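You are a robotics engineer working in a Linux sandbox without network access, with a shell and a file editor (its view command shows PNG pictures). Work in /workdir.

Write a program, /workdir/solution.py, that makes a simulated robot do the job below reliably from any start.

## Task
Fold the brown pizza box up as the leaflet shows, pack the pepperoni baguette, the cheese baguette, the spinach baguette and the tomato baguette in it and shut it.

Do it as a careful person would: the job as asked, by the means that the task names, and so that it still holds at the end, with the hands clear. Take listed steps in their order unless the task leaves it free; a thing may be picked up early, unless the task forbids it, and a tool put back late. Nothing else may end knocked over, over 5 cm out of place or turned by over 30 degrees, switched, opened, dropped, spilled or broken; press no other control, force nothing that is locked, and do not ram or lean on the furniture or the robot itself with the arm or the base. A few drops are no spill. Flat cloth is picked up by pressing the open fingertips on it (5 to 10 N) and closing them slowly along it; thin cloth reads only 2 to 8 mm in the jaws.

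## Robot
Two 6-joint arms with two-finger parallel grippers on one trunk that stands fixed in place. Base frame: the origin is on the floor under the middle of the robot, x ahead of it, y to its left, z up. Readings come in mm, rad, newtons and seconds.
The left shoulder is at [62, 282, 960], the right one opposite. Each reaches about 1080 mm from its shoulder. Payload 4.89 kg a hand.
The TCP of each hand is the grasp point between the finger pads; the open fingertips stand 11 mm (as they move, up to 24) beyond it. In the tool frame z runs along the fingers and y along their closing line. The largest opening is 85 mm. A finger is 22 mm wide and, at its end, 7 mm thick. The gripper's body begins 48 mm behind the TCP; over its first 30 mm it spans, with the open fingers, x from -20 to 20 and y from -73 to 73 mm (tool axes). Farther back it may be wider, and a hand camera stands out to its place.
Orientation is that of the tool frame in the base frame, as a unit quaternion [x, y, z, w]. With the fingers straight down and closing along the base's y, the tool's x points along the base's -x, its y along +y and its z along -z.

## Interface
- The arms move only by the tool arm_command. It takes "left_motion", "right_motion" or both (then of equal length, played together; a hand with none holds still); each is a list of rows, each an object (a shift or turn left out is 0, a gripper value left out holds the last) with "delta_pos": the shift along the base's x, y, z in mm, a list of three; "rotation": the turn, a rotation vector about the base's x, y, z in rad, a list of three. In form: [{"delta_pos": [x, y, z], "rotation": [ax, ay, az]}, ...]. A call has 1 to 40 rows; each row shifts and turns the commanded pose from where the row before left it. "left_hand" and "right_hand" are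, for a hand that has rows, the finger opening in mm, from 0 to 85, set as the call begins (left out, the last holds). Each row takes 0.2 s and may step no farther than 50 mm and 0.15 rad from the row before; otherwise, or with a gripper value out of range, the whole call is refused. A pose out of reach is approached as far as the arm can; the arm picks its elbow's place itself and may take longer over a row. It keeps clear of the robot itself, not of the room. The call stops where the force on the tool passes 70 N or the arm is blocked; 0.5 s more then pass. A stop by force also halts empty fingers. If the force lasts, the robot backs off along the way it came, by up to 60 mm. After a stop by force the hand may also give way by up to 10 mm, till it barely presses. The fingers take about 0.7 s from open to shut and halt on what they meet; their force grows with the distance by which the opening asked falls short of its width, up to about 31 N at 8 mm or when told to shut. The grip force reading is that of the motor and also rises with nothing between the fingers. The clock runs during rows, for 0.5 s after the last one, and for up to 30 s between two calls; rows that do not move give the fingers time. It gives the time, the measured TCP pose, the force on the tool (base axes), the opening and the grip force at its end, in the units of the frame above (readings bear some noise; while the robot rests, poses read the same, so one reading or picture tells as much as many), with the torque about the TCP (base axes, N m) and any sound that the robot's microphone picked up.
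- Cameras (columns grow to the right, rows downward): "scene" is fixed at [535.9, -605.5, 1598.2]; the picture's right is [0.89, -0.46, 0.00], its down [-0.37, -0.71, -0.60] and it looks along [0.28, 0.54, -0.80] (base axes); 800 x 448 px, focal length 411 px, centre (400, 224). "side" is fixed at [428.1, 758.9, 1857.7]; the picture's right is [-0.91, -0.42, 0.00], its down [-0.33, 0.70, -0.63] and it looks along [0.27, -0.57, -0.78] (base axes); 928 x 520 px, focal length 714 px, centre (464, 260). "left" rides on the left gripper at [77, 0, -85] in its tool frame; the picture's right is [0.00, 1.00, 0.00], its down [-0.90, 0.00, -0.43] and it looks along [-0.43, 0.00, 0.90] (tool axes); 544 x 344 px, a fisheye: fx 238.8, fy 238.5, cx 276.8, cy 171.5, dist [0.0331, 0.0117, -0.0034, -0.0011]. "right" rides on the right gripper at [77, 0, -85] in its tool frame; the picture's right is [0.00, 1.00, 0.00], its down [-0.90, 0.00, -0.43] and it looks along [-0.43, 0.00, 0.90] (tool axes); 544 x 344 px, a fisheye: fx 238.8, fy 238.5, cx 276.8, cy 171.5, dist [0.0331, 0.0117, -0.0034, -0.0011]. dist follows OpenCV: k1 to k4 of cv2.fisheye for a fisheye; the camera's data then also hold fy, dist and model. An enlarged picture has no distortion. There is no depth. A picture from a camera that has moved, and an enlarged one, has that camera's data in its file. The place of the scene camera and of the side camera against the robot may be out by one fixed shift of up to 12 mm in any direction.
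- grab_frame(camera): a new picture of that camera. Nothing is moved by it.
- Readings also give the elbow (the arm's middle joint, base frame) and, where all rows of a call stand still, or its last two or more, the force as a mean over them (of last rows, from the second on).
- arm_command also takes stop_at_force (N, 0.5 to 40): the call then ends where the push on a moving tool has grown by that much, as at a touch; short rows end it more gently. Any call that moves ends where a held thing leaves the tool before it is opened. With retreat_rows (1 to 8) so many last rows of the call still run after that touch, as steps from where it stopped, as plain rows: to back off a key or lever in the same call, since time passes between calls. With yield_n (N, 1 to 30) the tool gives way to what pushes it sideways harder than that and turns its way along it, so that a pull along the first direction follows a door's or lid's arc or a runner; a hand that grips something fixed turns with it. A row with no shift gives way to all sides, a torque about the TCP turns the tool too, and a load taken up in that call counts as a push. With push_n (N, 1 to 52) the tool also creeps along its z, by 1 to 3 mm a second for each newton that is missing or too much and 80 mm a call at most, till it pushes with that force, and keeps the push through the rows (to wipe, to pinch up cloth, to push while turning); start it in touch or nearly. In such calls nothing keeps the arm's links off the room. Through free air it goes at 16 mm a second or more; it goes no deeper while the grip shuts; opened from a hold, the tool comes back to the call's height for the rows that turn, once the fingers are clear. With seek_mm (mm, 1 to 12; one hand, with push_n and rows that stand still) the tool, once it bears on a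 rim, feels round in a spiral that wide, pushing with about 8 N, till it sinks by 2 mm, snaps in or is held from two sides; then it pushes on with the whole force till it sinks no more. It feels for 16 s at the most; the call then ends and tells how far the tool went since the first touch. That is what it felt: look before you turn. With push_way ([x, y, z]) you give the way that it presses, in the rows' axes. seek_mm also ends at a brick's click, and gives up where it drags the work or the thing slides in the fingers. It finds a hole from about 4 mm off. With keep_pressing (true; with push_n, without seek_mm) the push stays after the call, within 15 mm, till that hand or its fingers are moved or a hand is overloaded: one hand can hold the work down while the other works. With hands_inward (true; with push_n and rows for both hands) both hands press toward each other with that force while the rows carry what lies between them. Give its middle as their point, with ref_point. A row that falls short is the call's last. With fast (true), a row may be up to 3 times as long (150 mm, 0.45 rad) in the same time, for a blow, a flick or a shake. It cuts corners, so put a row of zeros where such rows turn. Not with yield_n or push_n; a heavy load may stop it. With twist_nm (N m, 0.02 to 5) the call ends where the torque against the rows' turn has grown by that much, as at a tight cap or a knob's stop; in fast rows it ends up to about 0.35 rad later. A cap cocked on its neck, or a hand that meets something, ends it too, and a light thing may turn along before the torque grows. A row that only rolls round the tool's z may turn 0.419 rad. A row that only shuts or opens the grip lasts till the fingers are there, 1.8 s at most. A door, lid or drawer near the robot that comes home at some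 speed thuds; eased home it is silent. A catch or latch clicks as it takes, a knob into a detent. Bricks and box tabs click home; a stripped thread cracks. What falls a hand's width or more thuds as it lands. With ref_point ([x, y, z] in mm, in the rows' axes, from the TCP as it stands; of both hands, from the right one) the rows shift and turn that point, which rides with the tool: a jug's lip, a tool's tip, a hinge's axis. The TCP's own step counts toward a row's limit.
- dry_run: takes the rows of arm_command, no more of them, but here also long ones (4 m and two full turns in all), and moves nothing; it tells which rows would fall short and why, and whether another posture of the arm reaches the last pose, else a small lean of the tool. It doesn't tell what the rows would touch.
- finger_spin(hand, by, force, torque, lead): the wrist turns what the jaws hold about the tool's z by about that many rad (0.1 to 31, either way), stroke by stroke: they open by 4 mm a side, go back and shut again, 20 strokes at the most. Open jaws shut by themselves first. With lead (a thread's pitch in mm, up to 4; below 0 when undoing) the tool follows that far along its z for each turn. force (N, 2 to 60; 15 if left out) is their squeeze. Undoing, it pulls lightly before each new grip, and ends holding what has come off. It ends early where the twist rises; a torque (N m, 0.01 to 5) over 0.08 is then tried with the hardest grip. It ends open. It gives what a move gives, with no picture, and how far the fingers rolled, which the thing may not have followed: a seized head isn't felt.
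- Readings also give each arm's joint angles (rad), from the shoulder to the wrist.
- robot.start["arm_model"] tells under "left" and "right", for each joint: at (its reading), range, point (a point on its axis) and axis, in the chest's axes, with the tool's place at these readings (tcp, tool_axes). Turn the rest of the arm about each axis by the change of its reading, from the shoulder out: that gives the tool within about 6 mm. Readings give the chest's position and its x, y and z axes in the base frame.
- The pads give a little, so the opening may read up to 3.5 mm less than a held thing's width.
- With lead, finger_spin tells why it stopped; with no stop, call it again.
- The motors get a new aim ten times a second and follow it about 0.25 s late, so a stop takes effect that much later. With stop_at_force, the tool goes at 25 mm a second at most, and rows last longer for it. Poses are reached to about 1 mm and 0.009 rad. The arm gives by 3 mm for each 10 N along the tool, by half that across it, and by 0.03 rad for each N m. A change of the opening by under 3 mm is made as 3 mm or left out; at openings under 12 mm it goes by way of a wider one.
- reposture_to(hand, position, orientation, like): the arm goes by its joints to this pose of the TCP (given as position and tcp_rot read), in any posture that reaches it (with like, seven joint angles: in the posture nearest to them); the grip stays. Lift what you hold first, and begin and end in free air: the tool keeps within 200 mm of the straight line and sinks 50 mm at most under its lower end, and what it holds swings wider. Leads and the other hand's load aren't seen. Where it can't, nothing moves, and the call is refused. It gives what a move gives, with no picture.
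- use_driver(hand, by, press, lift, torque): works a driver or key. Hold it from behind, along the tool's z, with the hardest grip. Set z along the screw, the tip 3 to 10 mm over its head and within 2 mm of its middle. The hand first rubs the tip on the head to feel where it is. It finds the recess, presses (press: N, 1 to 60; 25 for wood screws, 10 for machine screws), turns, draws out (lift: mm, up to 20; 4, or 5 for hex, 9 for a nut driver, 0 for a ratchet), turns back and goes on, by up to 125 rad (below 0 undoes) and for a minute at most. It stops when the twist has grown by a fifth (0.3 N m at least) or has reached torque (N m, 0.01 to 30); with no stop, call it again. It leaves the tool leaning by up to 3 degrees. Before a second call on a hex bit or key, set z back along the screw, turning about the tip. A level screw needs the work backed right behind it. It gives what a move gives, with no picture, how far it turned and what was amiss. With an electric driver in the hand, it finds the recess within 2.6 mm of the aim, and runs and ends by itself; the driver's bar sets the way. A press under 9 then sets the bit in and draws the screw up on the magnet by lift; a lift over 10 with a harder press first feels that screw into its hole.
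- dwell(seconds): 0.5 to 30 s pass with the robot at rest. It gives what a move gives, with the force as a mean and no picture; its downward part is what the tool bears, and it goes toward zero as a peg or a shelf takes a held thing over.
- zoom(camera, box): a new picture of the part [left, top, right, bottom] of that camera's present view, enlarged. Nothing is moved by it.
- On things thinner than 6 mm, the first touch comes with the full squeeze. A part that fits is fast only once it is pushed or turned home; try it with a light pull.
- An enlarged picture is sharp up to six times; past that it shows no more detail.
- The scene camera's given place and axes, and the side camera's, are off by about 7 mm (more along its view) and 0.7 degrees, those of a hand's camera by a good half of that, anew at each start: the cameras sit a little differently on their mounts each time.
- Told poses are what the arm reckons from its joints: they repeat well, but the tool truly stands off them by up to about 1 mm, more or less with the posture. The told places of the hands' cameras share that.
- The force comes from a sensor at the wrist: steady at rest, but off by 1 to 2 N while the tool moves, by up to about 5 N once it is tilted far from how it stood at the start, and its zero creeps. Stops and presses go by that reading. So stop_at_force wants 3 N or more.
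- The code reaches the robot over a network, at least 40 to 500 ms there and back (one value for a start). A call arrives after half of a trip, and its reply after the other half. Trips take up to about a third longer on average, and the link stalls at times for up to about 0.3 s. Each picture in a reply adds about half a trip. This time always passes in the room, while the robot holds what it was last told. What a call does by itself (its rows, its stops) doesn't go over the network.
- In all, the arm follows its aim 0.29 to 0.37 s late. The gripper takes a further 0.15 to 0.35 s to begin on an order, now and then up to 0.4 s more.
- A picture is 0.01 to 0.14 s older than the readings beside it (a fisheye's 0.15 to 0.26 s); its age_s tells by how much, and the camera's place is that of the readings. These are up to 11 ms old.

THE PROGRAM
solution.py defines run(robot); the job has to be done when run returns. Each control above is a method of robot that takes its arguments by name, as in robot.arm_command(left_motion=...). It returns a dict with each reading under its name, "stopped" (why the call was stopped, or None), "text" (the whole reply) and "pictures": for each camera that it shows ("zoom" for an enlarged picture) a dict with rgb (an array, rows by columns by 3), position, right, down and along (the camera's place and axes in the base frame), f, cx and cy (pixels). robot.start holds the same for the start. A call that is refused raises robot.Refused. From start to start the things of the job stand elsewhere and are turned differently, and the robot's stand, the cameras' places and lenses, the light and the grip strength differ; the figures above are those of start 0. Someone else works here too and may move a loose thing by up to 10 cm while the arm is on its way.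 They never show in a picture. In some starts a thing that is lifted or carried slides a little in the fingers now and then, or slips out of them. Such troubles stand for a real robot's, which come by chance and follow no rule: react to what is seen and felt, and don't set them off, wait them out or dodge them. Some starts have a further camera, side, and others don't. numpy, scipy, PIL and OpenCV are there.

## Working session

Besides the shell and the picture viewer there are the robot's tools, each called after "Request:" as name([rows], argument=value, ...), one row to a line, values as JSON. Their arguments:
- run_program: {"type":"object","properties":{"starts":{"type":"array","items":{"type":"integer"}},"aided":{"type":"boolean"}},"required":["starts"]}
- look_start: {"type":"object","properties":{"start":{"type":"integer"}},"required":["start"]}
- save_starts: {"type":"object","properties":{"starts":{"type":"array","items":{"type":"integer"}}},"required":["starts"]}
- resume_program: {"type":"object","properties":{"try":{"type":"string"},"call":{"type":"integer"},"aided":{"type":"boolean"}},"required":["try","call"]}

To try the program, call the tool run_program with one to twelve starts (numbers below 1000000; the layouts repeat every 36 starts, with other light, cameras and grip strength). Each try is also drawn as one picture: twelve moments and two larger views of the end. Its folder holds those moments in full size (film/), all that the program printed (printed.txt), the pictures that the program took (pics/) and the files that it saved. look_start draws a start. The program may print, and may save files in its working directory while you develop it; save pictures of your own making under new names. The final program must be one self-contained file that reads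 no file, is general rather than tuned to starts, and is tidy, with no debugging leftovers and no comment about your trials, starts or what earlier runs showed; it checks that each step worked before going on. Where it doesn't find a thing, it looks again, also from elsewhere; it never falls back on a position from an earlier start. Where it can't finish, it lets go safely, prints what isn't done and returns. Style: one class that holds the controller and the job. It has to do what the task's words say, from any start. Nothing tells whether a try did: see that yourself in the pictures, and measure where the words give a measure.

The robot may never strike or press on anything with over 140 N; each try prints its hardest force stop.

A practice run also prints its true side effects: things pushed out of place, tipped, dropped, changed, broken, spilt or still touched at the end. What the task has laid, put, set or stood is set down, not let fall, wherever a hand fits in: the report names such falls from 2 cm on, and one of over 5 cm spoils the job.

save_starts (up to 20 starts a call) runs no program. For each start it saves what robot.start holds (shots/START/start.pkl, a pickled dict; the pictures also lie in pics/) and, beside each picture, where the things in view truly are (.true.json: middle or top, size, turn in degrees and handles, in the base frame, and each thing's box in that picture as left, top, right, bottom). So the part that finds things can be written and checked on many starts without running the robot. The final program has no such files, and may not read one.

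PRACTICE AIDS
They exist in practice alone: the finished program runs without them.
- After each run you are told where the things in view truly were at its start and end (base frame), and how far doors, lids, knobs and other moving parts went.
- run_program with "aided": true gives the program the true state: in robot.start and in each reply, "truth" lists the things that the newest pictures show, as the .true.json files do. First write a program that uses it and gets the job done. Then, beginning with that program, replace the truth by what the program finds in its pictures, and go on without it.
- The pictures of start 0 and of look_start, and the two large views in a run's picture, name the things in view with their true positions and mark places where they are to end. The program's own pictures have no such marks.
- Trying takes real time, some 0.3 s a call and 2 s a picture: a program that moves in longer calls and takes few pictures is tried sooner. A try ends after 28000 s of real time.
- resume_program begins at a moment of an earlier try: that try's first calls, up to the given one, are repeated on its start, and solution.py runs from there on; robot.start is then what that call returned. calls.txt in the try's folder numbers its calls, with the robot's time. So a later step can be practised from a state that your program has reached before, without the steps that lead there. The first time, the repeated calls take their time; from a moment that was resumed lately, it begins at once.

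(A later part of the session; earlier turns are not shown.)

View /workdir/v/a.png

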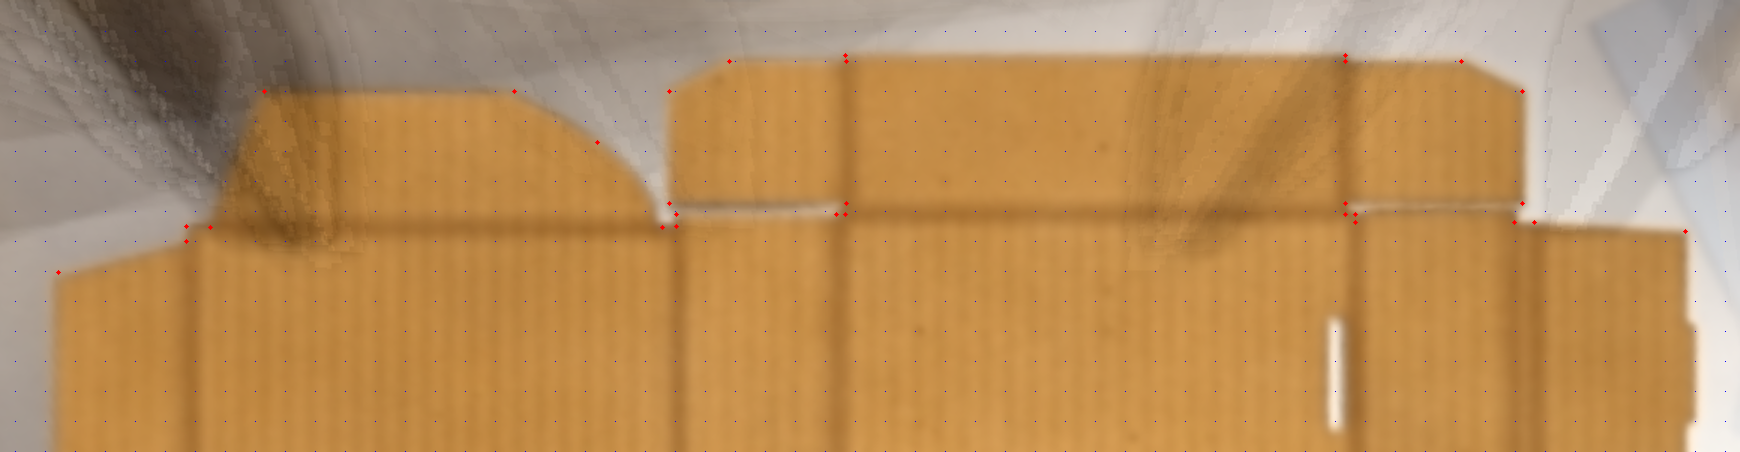

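```bash
cd /workdir && ls && cat src/a_head.py
```

```text
e1.py
e10.py
e11.py
e12.py
e13.py
e13b.py
e14.py
e15.py
e16.py
e17.py
e18.py
e2.py
e3.py
e4.py
e5.py
e6.py
e7.py
e8.py
e9.py
geo.py
hd9.py
lib0.py
maps.py
mont.py
off.py
pics
rect.py
runs
s1.py
sh.sh
shots
solution.py
src
start0
summ.py
t1.py
t2.py
t3.py
t4.py
t5.py
t6.py
v
"""Fold the pizza box as the leaflet shows, pack the four baguettes in it and shut it.

Lengths are in mm and angles in degrees.  The box frame has its origin under the middle of the
box's base, Y toward the front wall and Z up.  A pose is a pair (TCP position, rotation matrix).
"""
import itertools

import cv2
import numpy as np
from scipy.optimize import least_squares
from scipy.spatial import cKDTree
from scipy.spatial.transform import Rotation

EX, EY, UP = np.eye(3)
HANDS = ('left', 'right')
TABLE = 740.0
BOARD_TOP = 8.0
GRID = np.stack(np.meshgrid(np.arange(250, 1260, 4.0), np.arange(-850, 700, 4.0), TABLE, indexing='ij'), -1)[:, :, 0]

# The blank: parent panel, a point of the crease, the way the panel lies from it, its outline.
CARD = 3.0
PANELS = {
    'base': (None, None, None, [(-119, -86.5), (119, -86.5), (119, 86.5), (-119, 86.5)]),
    'front': ('base', (0, 86.5), (0, 1), [(-120.5, 86.5), (120.5, 86.5), (120.5, 139.5), (-120.5, 139.5)]),
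    'top': ('front', (0, 139.5), (0, 1), [(-116.2, 139.5), (116.2, 139.5), (116.2, 146.2), (-116.2, 146.2)]),
    'inner': ('top', (0, 146.2), (0, 1), [(-116.2, 146.2), (116.2, 146.2), (113.3, 196.5), (-113.3, 196.5)]),
    'back': ('base', (0, -86.5), (0, -1), [(-120.5, -86.5), (120.5, -86.5), (120.5, -139.7), (-120.5, -139.7)]),
    'lid': ('back', (0, -139.7), (0, -1), [(-115, -139.7), (115, -139.7), (115, -303), (-115, -303)]),
    'flap': ('lid', (0, -303), (0, -1), [(-110, -303), (110, -303), (99.6, -346), (-99.6, -346)]),
}
for _x in (-1, 1):
    PANELS['side', _x] = ('base', (119 * _x, 0), (_x, 0),
                          [(x * _x, y) for x, y in ((119, -83.3), (172, -83.3), (172, 83.3), (119, 83.3))])
    PANELS['wing', _x] = ('lid', (114.6 * _x, 0), (_x, 0),
                          [(x * _x, y) for x, y in ((114.6, -145), (130, -151.5), (146, -168), (160, -193.6), (160, -277), (114.6, -295))])
    PANELS['tab', _x] = ('inner', (0, 196.5), (0, 1), [(x * _x, y) for x, y in ((49, 196.5), (84, 196.5), (83, 200), (50, 200))])
    for _y in (-1, 1):
        PANELS['ear', _x, _y] = (('side', _x), (0, 83.2 * _y), (0, _y),
                                 [(x * _x, y * _y) for x, y in ((122.5, 83.2), (170, 83.2), (170, 122), (160, 142.6), (122.5, 142.6))])


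def vec(*values):
    return np.array(values, float)


def unit(v):
    return v / np.linalg.norm(v, axis=-1, keepdims=True)


def cos(degrees):
    return np.cos(np.radians(degrees))


def sin(degrees):
    return np.sin(np.radians(degrees))


def turn(axis, degrees):
    return Rotation.from_rotvec(np.radians(degrees) * np.asarray(axis, float)).as_matrix()


def tool_axes(fingers, camera_side):
    """The rotation of a tool whose fingers point one way and whose camera stands toward the other."""
    z = unit(fingers)
    x = unit(camera_side - z * (camera_side @ z))
    return np.column_stack([x, np.cross(z, x), z])


def box_frame(place):
    """Origin and axes of a box that stands at place = (x, y, yaw)."""
    return vec(place[0], place[1], TABLE), turn(UP, place[2])


def panel_frames(folds):
    """For each panel, the rotation and shift that take the flat blank's middle plane into the box frame."""
    frames = {'base': (np.eye(3), UP * CARD / 2)}
    for name, (parent, crease, way, _) in PANELS.items():
        if parent:
            rot, shift = frames[parent]
            fold, crease = turn((way[1], -way[0], 0), folds.get(name, 0)), vec(*crease, 0)
            frames[name] = rot @ fold, shift + rot @ (crease - fold @ crease)
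    return frames


def project(cam, points):
    """Pixels at which a fisheye camera shows the points."""
    d = (points - cam['position']) @ cam['axes']
    r = np.hypot(d[..., 0], d[..., 1]) + 1e-9
    t = np.arctan2(r, d[..., 2])
    bent = t * np.polyval([*cam['dist'][::-1], 1], t * t)
    return cam['centre'] + cam['focal'] * d[..., :2] * (bent / r)[..., None]


def rays(cam, pixels):
    """Unit directions, in the base frame, in which a fisheye camera sees the pixels."""
    flat = (pixels - cam['centre']) / cam['focal']
    bent = t = np.linalg.norm(flat, axis=-1, keepdims=True) + 1e-9
    for _ in range(6):
        t = bent / np.polyval([*cam['dist'][::-1], 1], t * t)
    return np.concatenate([flat / bent * np.sin(t), np.cos(t)], -1) @ cam['axes'].T


def sample(image, cam, points):
    """The image's values where the points show; NaN off the picture."""
    pixels = project(cam, points).astype(np.float32)
    return cv2.remap(image, pixels[..., 0], pixels[..., 1], cv2.INTER_LINEAR, borderValue=(np.nan,) * 4)


class Unfinished(Exception):
    """A step could not be completed."""
```

```bash
cd /workdir && cat src/c_vision.py src/d_scene.py off.py t6.py
```

```text
    # ------------------------------------------------------------------ seeing the box

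    def develop(self, hand, picture):
        """A view: the picture with its brightness and its likeness to card, and the camera's told data."""
        rgb = picture['rgb'].astype(np.float32)
        log = np.log(rgb + 6)
        grey = rgb.mean(2)
        if hand not in self.cast:
            neutral = (grey > 60) & (rgb.max(2) < 245)
            self.cast[hand] = np.median((log - log.mean(2, keepdims=True))[neutral], axis=0)
        log -= self.cast[hand]
        warmth = log[..., 0] - log[..., 2]
        card = np.clip(warmth / 0.55, -0.2, 1.1)
        card[cv2.blur(grey, (3, 3)) < 42] = np.nan
        cam = {'position': np.array(picture['position'], float), 'dist': list(picture['dist']),
               'axes': np.column_stack([picture[k] for k in ('right', 'down', 'along')]),
               'focal': vec(picture['f'], picture['fy']), 'centre': vec(picture['cx'], picture['cy']) - 0.5}
        return {'hand': hand, 'log': log, 'grey': grey, 'card': card, 'told': cam}

    def camera(self, view, mount=None):
        """The view's camera, corrected for how it truly sits on the hand."""
        mount = self.mount[view['hand']] if mount is None else mount
        cam = view['told']
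        return dict(cam, position=cam['position'] + cam['axes'] @ mount[:3], axes=cam['axes'] @ turn(mount[3:6], 1),
                    swell=mount[6])

    @staticmethod
    def rim(folds, step=8):
        """Points along all panels' edges in the box frame, with each edge's way, and the panel's normal and middle."""
        rows = []
        for name, (rot, shift) in panel_frames(folds).items():
            corners = np.array([(*corner, 0) for corner in PANELS[name][3]], float) @ rot.T + shift
            for a, b in zip(corners, np.roll(corners, -1, 0)):
                count = int(np.linalg.norm(b - a) / step + 0.01)
                rows += [(a + (b - a) * (k + 0.5) / count, unit(b - a), rot[:, 2], corners.mean(0)) for k in range(count)]
        return np.array(rows).transpose(1, 0, 2)

    @staticmethod
    def crossings(folds, eye, points):
        """How far along each ray from the eye, as a share of the way to its point, the first card lies."""
        nearest = np.full(len(points), np.inf)
        for name, (rot, shift) in panel_frames(folds).items():
            start, ways = (eye - shift) @ rot, (points - eye) @ rot
            outline = np.array(PANELS[name][3], float)
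            sides = np.roll(outline, -1, 0) - outline
            for face in (-CARD / 2, CARD / 2):
                share = (face - start[2]) / (ways[:, 2] + 1e-9)
                off = (start[:2] + share[:, None] * ways[:, :2])[:, None] - outline
                across = sides[:, 0] * off[..., 1] - sides[:, 1] * off[..., 0]
                hit = (share > 0) & ((across >= 0).all(1) | (across <= 0).all(1))
                nearest[hit] = np.minimum(nearest[hit], share[hit])
        return nearest

    def silhouette(self, folds, eye, step=8):
        """The box's outline as seen from the eye (box frame): which rim points, where, and the way out."""
        points, along, normal, middle = self.rim(folds, step)
        out = unit(np.cross(points - eye, along))
        out *= np.sign(((points - middle) * out).sum(1))[:, None]
        points = points + normal * np.sign((normal * out).sum(1))[:, None] * CARD / 2
        free = np.isinf(self.crossings(folds, eye, points + 2 * out)) & np.isinf(self.crossings(folds, eye, points + 9 * out))
        return free, points[free], out[free]

    def find_edges(self, view, place, folds, reach):
        """Match the box's outline to the card's edges in a view, looking so far to either side."""
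        cam, (origin, axes) = self.camera(view), box_frame(place)
        free, points, out = self.silhouette(folds, (cam['position'] - origin) @ axes)
        world, out = origin + points @ axes.T, out @ axes.T
        pixel = np.linalg.norm(world - cam['position'], axis=1) / cam['focal'][0]
        steps = np.arange(-reach - 4, reach + 4.1, 0.5)
        profile = sample(view['card'], cam, world[:, None] + (pixel[:, None] * steps)[..., None] * out[:, None])
        fall = (profile[:, :-8] - profile[:, 8:])[:, 4:-4] + 0.5 * (profile[:, :-16] - profile[:, 16:])
        score = np.nan_to_num(fall, nan=-1) * (1 - 0.3 * (steps[8:-8] / reach) ** 2)
        best = score.argmax(1)
        around = np.nan_to_num(profile)[np.arange(len(best))[:, None], best[:, None] + np.arange(2, 15)]
        drop = np.maximum(around[:, :-1] - around[:, 1:], 0) ** 2 + 1e-9
        shift = steps[best] + 1.25 + 0.5 * (drop @ np.arange(12)) / drop.sum(1)
        seen = np.isfinite(profile[:, len(steps) // 2 - 8:len(steps) // 2 + 9]).all(1)
        good = score.max(1) > 0.5
        target = project(cam, world + (pixel * shift)[:, None] * out)
        across = project(cam, world + out) - project(cam, world)
        return {'view': view, 'which': np.flatnonzero(free)[good], 'points': points[good], 'target': target[good],
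                'across': (across / (across ** 2).sum(1, keepdims=True))[good], 'seen': max(seen.sum(), good.sum())}

    def misfit(self, match, place, bend=0, mount=None):
        """Distances between the matched edges and the outline of a box at that place."""
        origin, axes = box_frame(place)
        cam = self.camera(match['view'], mount)
        pixels = project(cam, origin + (match['points'] + bend) @ axes.T)
        return ((pixels - match['target']) * match['across']).sum(1) + cam['swell'] * np.linalg.norm(match['across'], axis=1)

    def fit_box(self, views, place, loose=(), reaches=(14, 6, 3)):
        """Refine the box's place and the angles of the loose panels; also tell what share of the outline agrees."""
        place, folds = np.array(place, float), dict(self.folds)
        for reach in reaches:
            matches = [self.find_edges(view, place, folds, reach) for view in views]
            if sum(len(m['points']) for m in matches) < 20:
                return place, folds, 0.0
            rim = self.rim(folds)[0]
            sway = np.array([self.rim({**folds, name: folds.get(name, 0) + 1})[0] - rim for name in loose]).reshape(-1, *rim.shape)

            def errors(x):
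                bend = np.tensordot(x[3:], sway, 1)
                return np.concatenate([self.misfit(m, place + x[:3], bend[m['which']]) for m in matches] + [0.1 * x])

            fit = least_squares(errors, np.zeros(3 + len(loose)), loss='cauchy', f_scale=reach / 3)
            place += fit.x[:3]
            folds.update({name: folds.get(name, 0) + change for name, change in zip(loose, fit.x[3:])})
        close = np.abs(fit.fun[:-len(fit.x)]) < 2.5
        return place, folds, close.sum() / max(sum(m['seen'] for m in matches), 40)

    def search_box(self, views, guess, span, yaws):
        """The places near a guess at which the box's outline best parts card from what lies around it."""
        ticks = np.arange(-span, span + 1, 10.0)
        shifts = np.array([(x, y, 0) for x in ticks for y in ticks])
        found = []
        for yaw in guess[2] + np.asarray(yaws):
            origin, axes = box_frame((guess[0], guess[1], yaw))
            total = np.zeros(len(shifts))
            for view in views:
                cam = self.camera(view)
                _, points, out = self.silhouette(self.folds, (cam['position'] - origin) @ axes, 25)
                inside, outside = (sample(view['card'], cam, shifts[:, None] + origin + (points + k * out) @ axes.T) for k in (-12, 12))
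                total += np.nan_to_num(np.clip(inside, 0, 1) - np.clip(outside, 0, 1)).mean(1)
            found.append((total.max(), *(origin + shifts[total.argmax()])[:2], yaw))
        return [vec(*row[1:]) for row in sorted(found, reverse=True)[:3]]

    def calibrate(self, views):
        """Learn how the hand cameras sit from several views of the flat blank, and where that lies."""
        spread = np.tile([4, 4, 5, 0.4, 0.4, 0.4, 0.5], 2)
        for reach in (10, 4, 3):
            matches = [self.find_edges(view, self.place, {}, reach) for view in views]

            def errors(x):
                mounts = dict(zip(HANDS, x[3:].reshape(2, 7)))
                return np.concatenate([0.3 * self.misfit(m, x[:3], 0, mounts[m['view']['hand']]) for m in matches] + [0.4 * x[3:] / spread])

            x = least_squares(errors, np.concatenate([self.place, *(self.mount[h] for h in HANDS)]), loss='soft_l1', f_scale=0.5).x
            self.place, self.mount = x[:3], dict(zip(HANDS, x[3:].reshape(2, 7)))

    # ------------------------------------------------------------------ seeing the table and what stands on it

    def table_map(self, view, image, height=0):
        """An image of the view, laid flat on a level plane over the table."""
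        return sample(image, self.camera(view), GRID + UP * height)

    def find_table_edge(self, views):
        """The table's near edge: the unit vector into the table, and the edge's offset along it."""
        origin, axes = box_frame(self.place)
        local = (GRID - origin) @ axes
        covered = (np.abs(local[..., 0]) < 195) & (np.abs(local[..., 1] + 73) < 295)
        slopes = np.array([np.gradient(cv2.GaussianBlur(self.table_map(v, np.log(v['grey'] + 6)), (5, 5), 1.3)) for v in views])
        slope = np.ma.median(np.ma.masked_invalid(slopes), axis=0).filled(0)
        keep = ~covered & (np.isfinite(slopes[:, 0]).sum(0) >= 2)
        spots, slope = GRID[keep] - origin, slope[:, keep].T
        best = (0, None, None)
        for angle in np.arange(-75, 75.1, 0.5):
            inward = vec(cos(angle), sin(angle), 0)
            votes = np.clip(slope @ inward[:2] - np.abs(slope @ vec(inward[1], -inward[0])), 0, 0.08)
            totals, ticks = np.histogram(spots @ inward, np.arange(-450, -60, 2.0), weights=votes)
            totals = np.convolve(totals, [1, 2, 3, 3, 2, 1], 'same')
            if totals.max() > best[0]:
                best = totals.max(), inward, ticks[totals.argmax()] + origin @ inward
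        if best[0] < 15:
            raise Unfinished('the table edge was not found')
        return best[1:]

    def find_board(self, views):
        """The corners of the blue board that lies nearest to the robot, or None."""
        blue = np.fmax.reduce([self.table_map(v, v['log'][..., 2] - v['log'][..., 0], BOARD_TOP) for v in views]) > 0.8
        blue = cv2.morphologyEx(blue.astype(np.uint8), cv2.MORPH_CLOSE, np.ones((5, 5)))
        count, labels = cv2.connectedComponents(blue)
        boards = []
        for label in range(1, count):
            shape = cv2.minAreaRect(GRID[labels == label][:, :2].astype(np.float32))
            if 130 < min(shape[1]) < 230 and 250 < max(shape[1]) < 400:
                boards.append(np.column_stack([cv2.boxPoints(shape), np.full(4, TABLE + BOARD_TOP)]))
        return min(boards, key=lambda corners: np.linalg.norm(corners.mean(0)[:2]), default=None)

    def find_obstacles(self, first, second):
        """Points of the tall things on the table, by matching two views of one camera."""
        old, new = (view['grey'].astype(np.uint8) for view in (first, second))
        clear = cv2.erode(np.isfinite(first['card']).astype(np.uint8), np.ones((3, 3)))
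        marks = cv2.goodFeaturesToTrack(old, 900, 0.01, 4, mask=clear)
        eyes = [self.camera(view) for view in (first, second)]
        ways = rays(eyes[0], marks[:, 0])
        guess = project(eyes[1], eyes[0]['position'] + 650 * ways).astype(np.float32)[:, None]
        track = dict(winSize=(11, 11), maxLevel=2, flags=cv2.OPTFLOW_USE_INITIAL_FLOW)
        there = cv2.calcOpticalFlowPyrLK(old, new, marks, guess.copy(), **track)[0]
        back = cv2.calcOpticalFlowPyrLK(new, old, there, there + marks - guess, **track)[0]
        others, base = rays(eyes[1], there[:, 0]), eyes[1]['position'] - eyes[0]['position']
        normal = np.cross(ways, others)
        depth = (np.cross(base, others) * normal).sum(1) / ((normal ** 2).sum(1) + 1e-12)
        points = eyes[0]['position'] + depth[:, None] * ways
        sound = (np.linalg.norm(back - marks, axis=2)[:, 0] < 0.4) & (np.linalg.norm(project(eyes[1], points) - there[:, 0], axis=1) < 0.7)
        inward, offset = self.edge
        points = points[sound & (depth > 250) & (depth < 1200) & (points @ inward > offset + 250)
                        & (points[:, 2] > TABLE + 45) & (points[:, 2] < TABLE + 320)]
        return points[cKDTree(points).query(points, 4)[0][:, -1] < 45] if len(points) > 4 else points[:0]

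import pickle,glob,time,sys,numpy as np,os
np.set_printoptions(precision=2,suppress=True,linewidth=200)
def load(parts=None):
    fs=sorted(glob.glob('src/[b-y]_*.py')); src=open('src/a_head.py').read()
    if not any('b_' in f for f in fs): src+='class PizzaBoxJob:\n'
    src+=''.join(open(f).read() for f in fs); g={}; exec(compile(src,'sol','exec'),g); return g
G=load(); globals().update({k:v for k,v in G.items() if not k.startswith('__')})
def blank_job():
    j=PizzaBoxJob.__new__(PizzaBoxJob); j.cast={}; j.mount={h:np.zeros(7) for h in HANDS}; j.folds={}; return j
def true_place(T):
    L={'right side':(-119,0),'left side':(119,0),'back wall':(0,-86.5),'front wall':(0,86.5)}; P=[(0,0)];Q=[T['brown pizza box']['centre'][:2]]
    for k,v in L.items():
        if k in T: P.append(v); Q.append(T[k]['pivot'][:2])
    if 'lid' in T and abs(T.get('back wall',{'now':9})['now'])<2: P.append((0,-139.7)); Q.append(T['lid']['pivot'][:2])
    if len(P)<3: return np.array([*Q[0],(T['brown pizza box']['yaw'])%360-180])
    P=np.array(P,float);Q=np.array(Q,float); p=P-P.mean(0); q=Q-Q.mean(0)
    a=np.arctan2((p[:,0]*q[:,1]-p[:,1]*q[:,0]).sum(),(p*q).sum()); B=np.array([[np.cos(a),-np.sin(a)],[np.sin(a),np.cos(a)]])
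    return np.array([*(Q.mean(0)-B@P.mean(0)),np.degrees(a)])
from off import *
import cv2
tiles=[]
for f in sorted(glob.glob('runs/048_*/rec.pkl')):
    rec,T=pickle.load(open(f,'rb')); j=blank_job(); tp=true_place(T); j.place=tp
    V=[j.develop(r['hand'],r['pic']) for r in rec[:4]]; t0=time.time()
    j.edge=j.find_table_edge(V); bd=j.find_board(V); ob=np.vstack([j.find_obstacles(V[0],V[2]),j.find_obstacles(V[1],V[3])])
    print(f[8:17],round(np.degrees(np.arctan2(j.edge[0][1],j.edge[0][0])),1),round(j.edge[1]),'v',round(tp[:2]@j.edge[0][:2]-j.edge[1]),None if bd is None else bd.mean(0)[:2]-T['baguette board']['centre'][:2],len(ob),round(time.time()-t0,1))
    im=np.nan_to_num(j.table_map(V[3],rec[3]['pic']['rgb'].astype(np.float32))).astype(np.uint8)[:,:,::-1].copy()
    U=lambda p:(int((p[1]+850)/4),int((p[0]-250)/4)); n=j.edge[0]; t=np.cross(UP,n); c=n*j.edge[1]
    cv2.line(im,U(c-t*2000),U(c+t*2000),(0,0,255),1)
    if bd is not None: cv2.polylines(im,[np.array([U(p) for p in bd])],True,(0,255,255),1)
    for p in ob: cv2.circle(im,U(p),1,(255,int((p[2]-740)*0.8),0),-1)
    tiles.append(im[::-1,::-1])
cv2.imwrite('v/a.png',np.vstack([np.hstack(tiles[i:i+4]) for i in range(0,len(tiles),4)]))
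```

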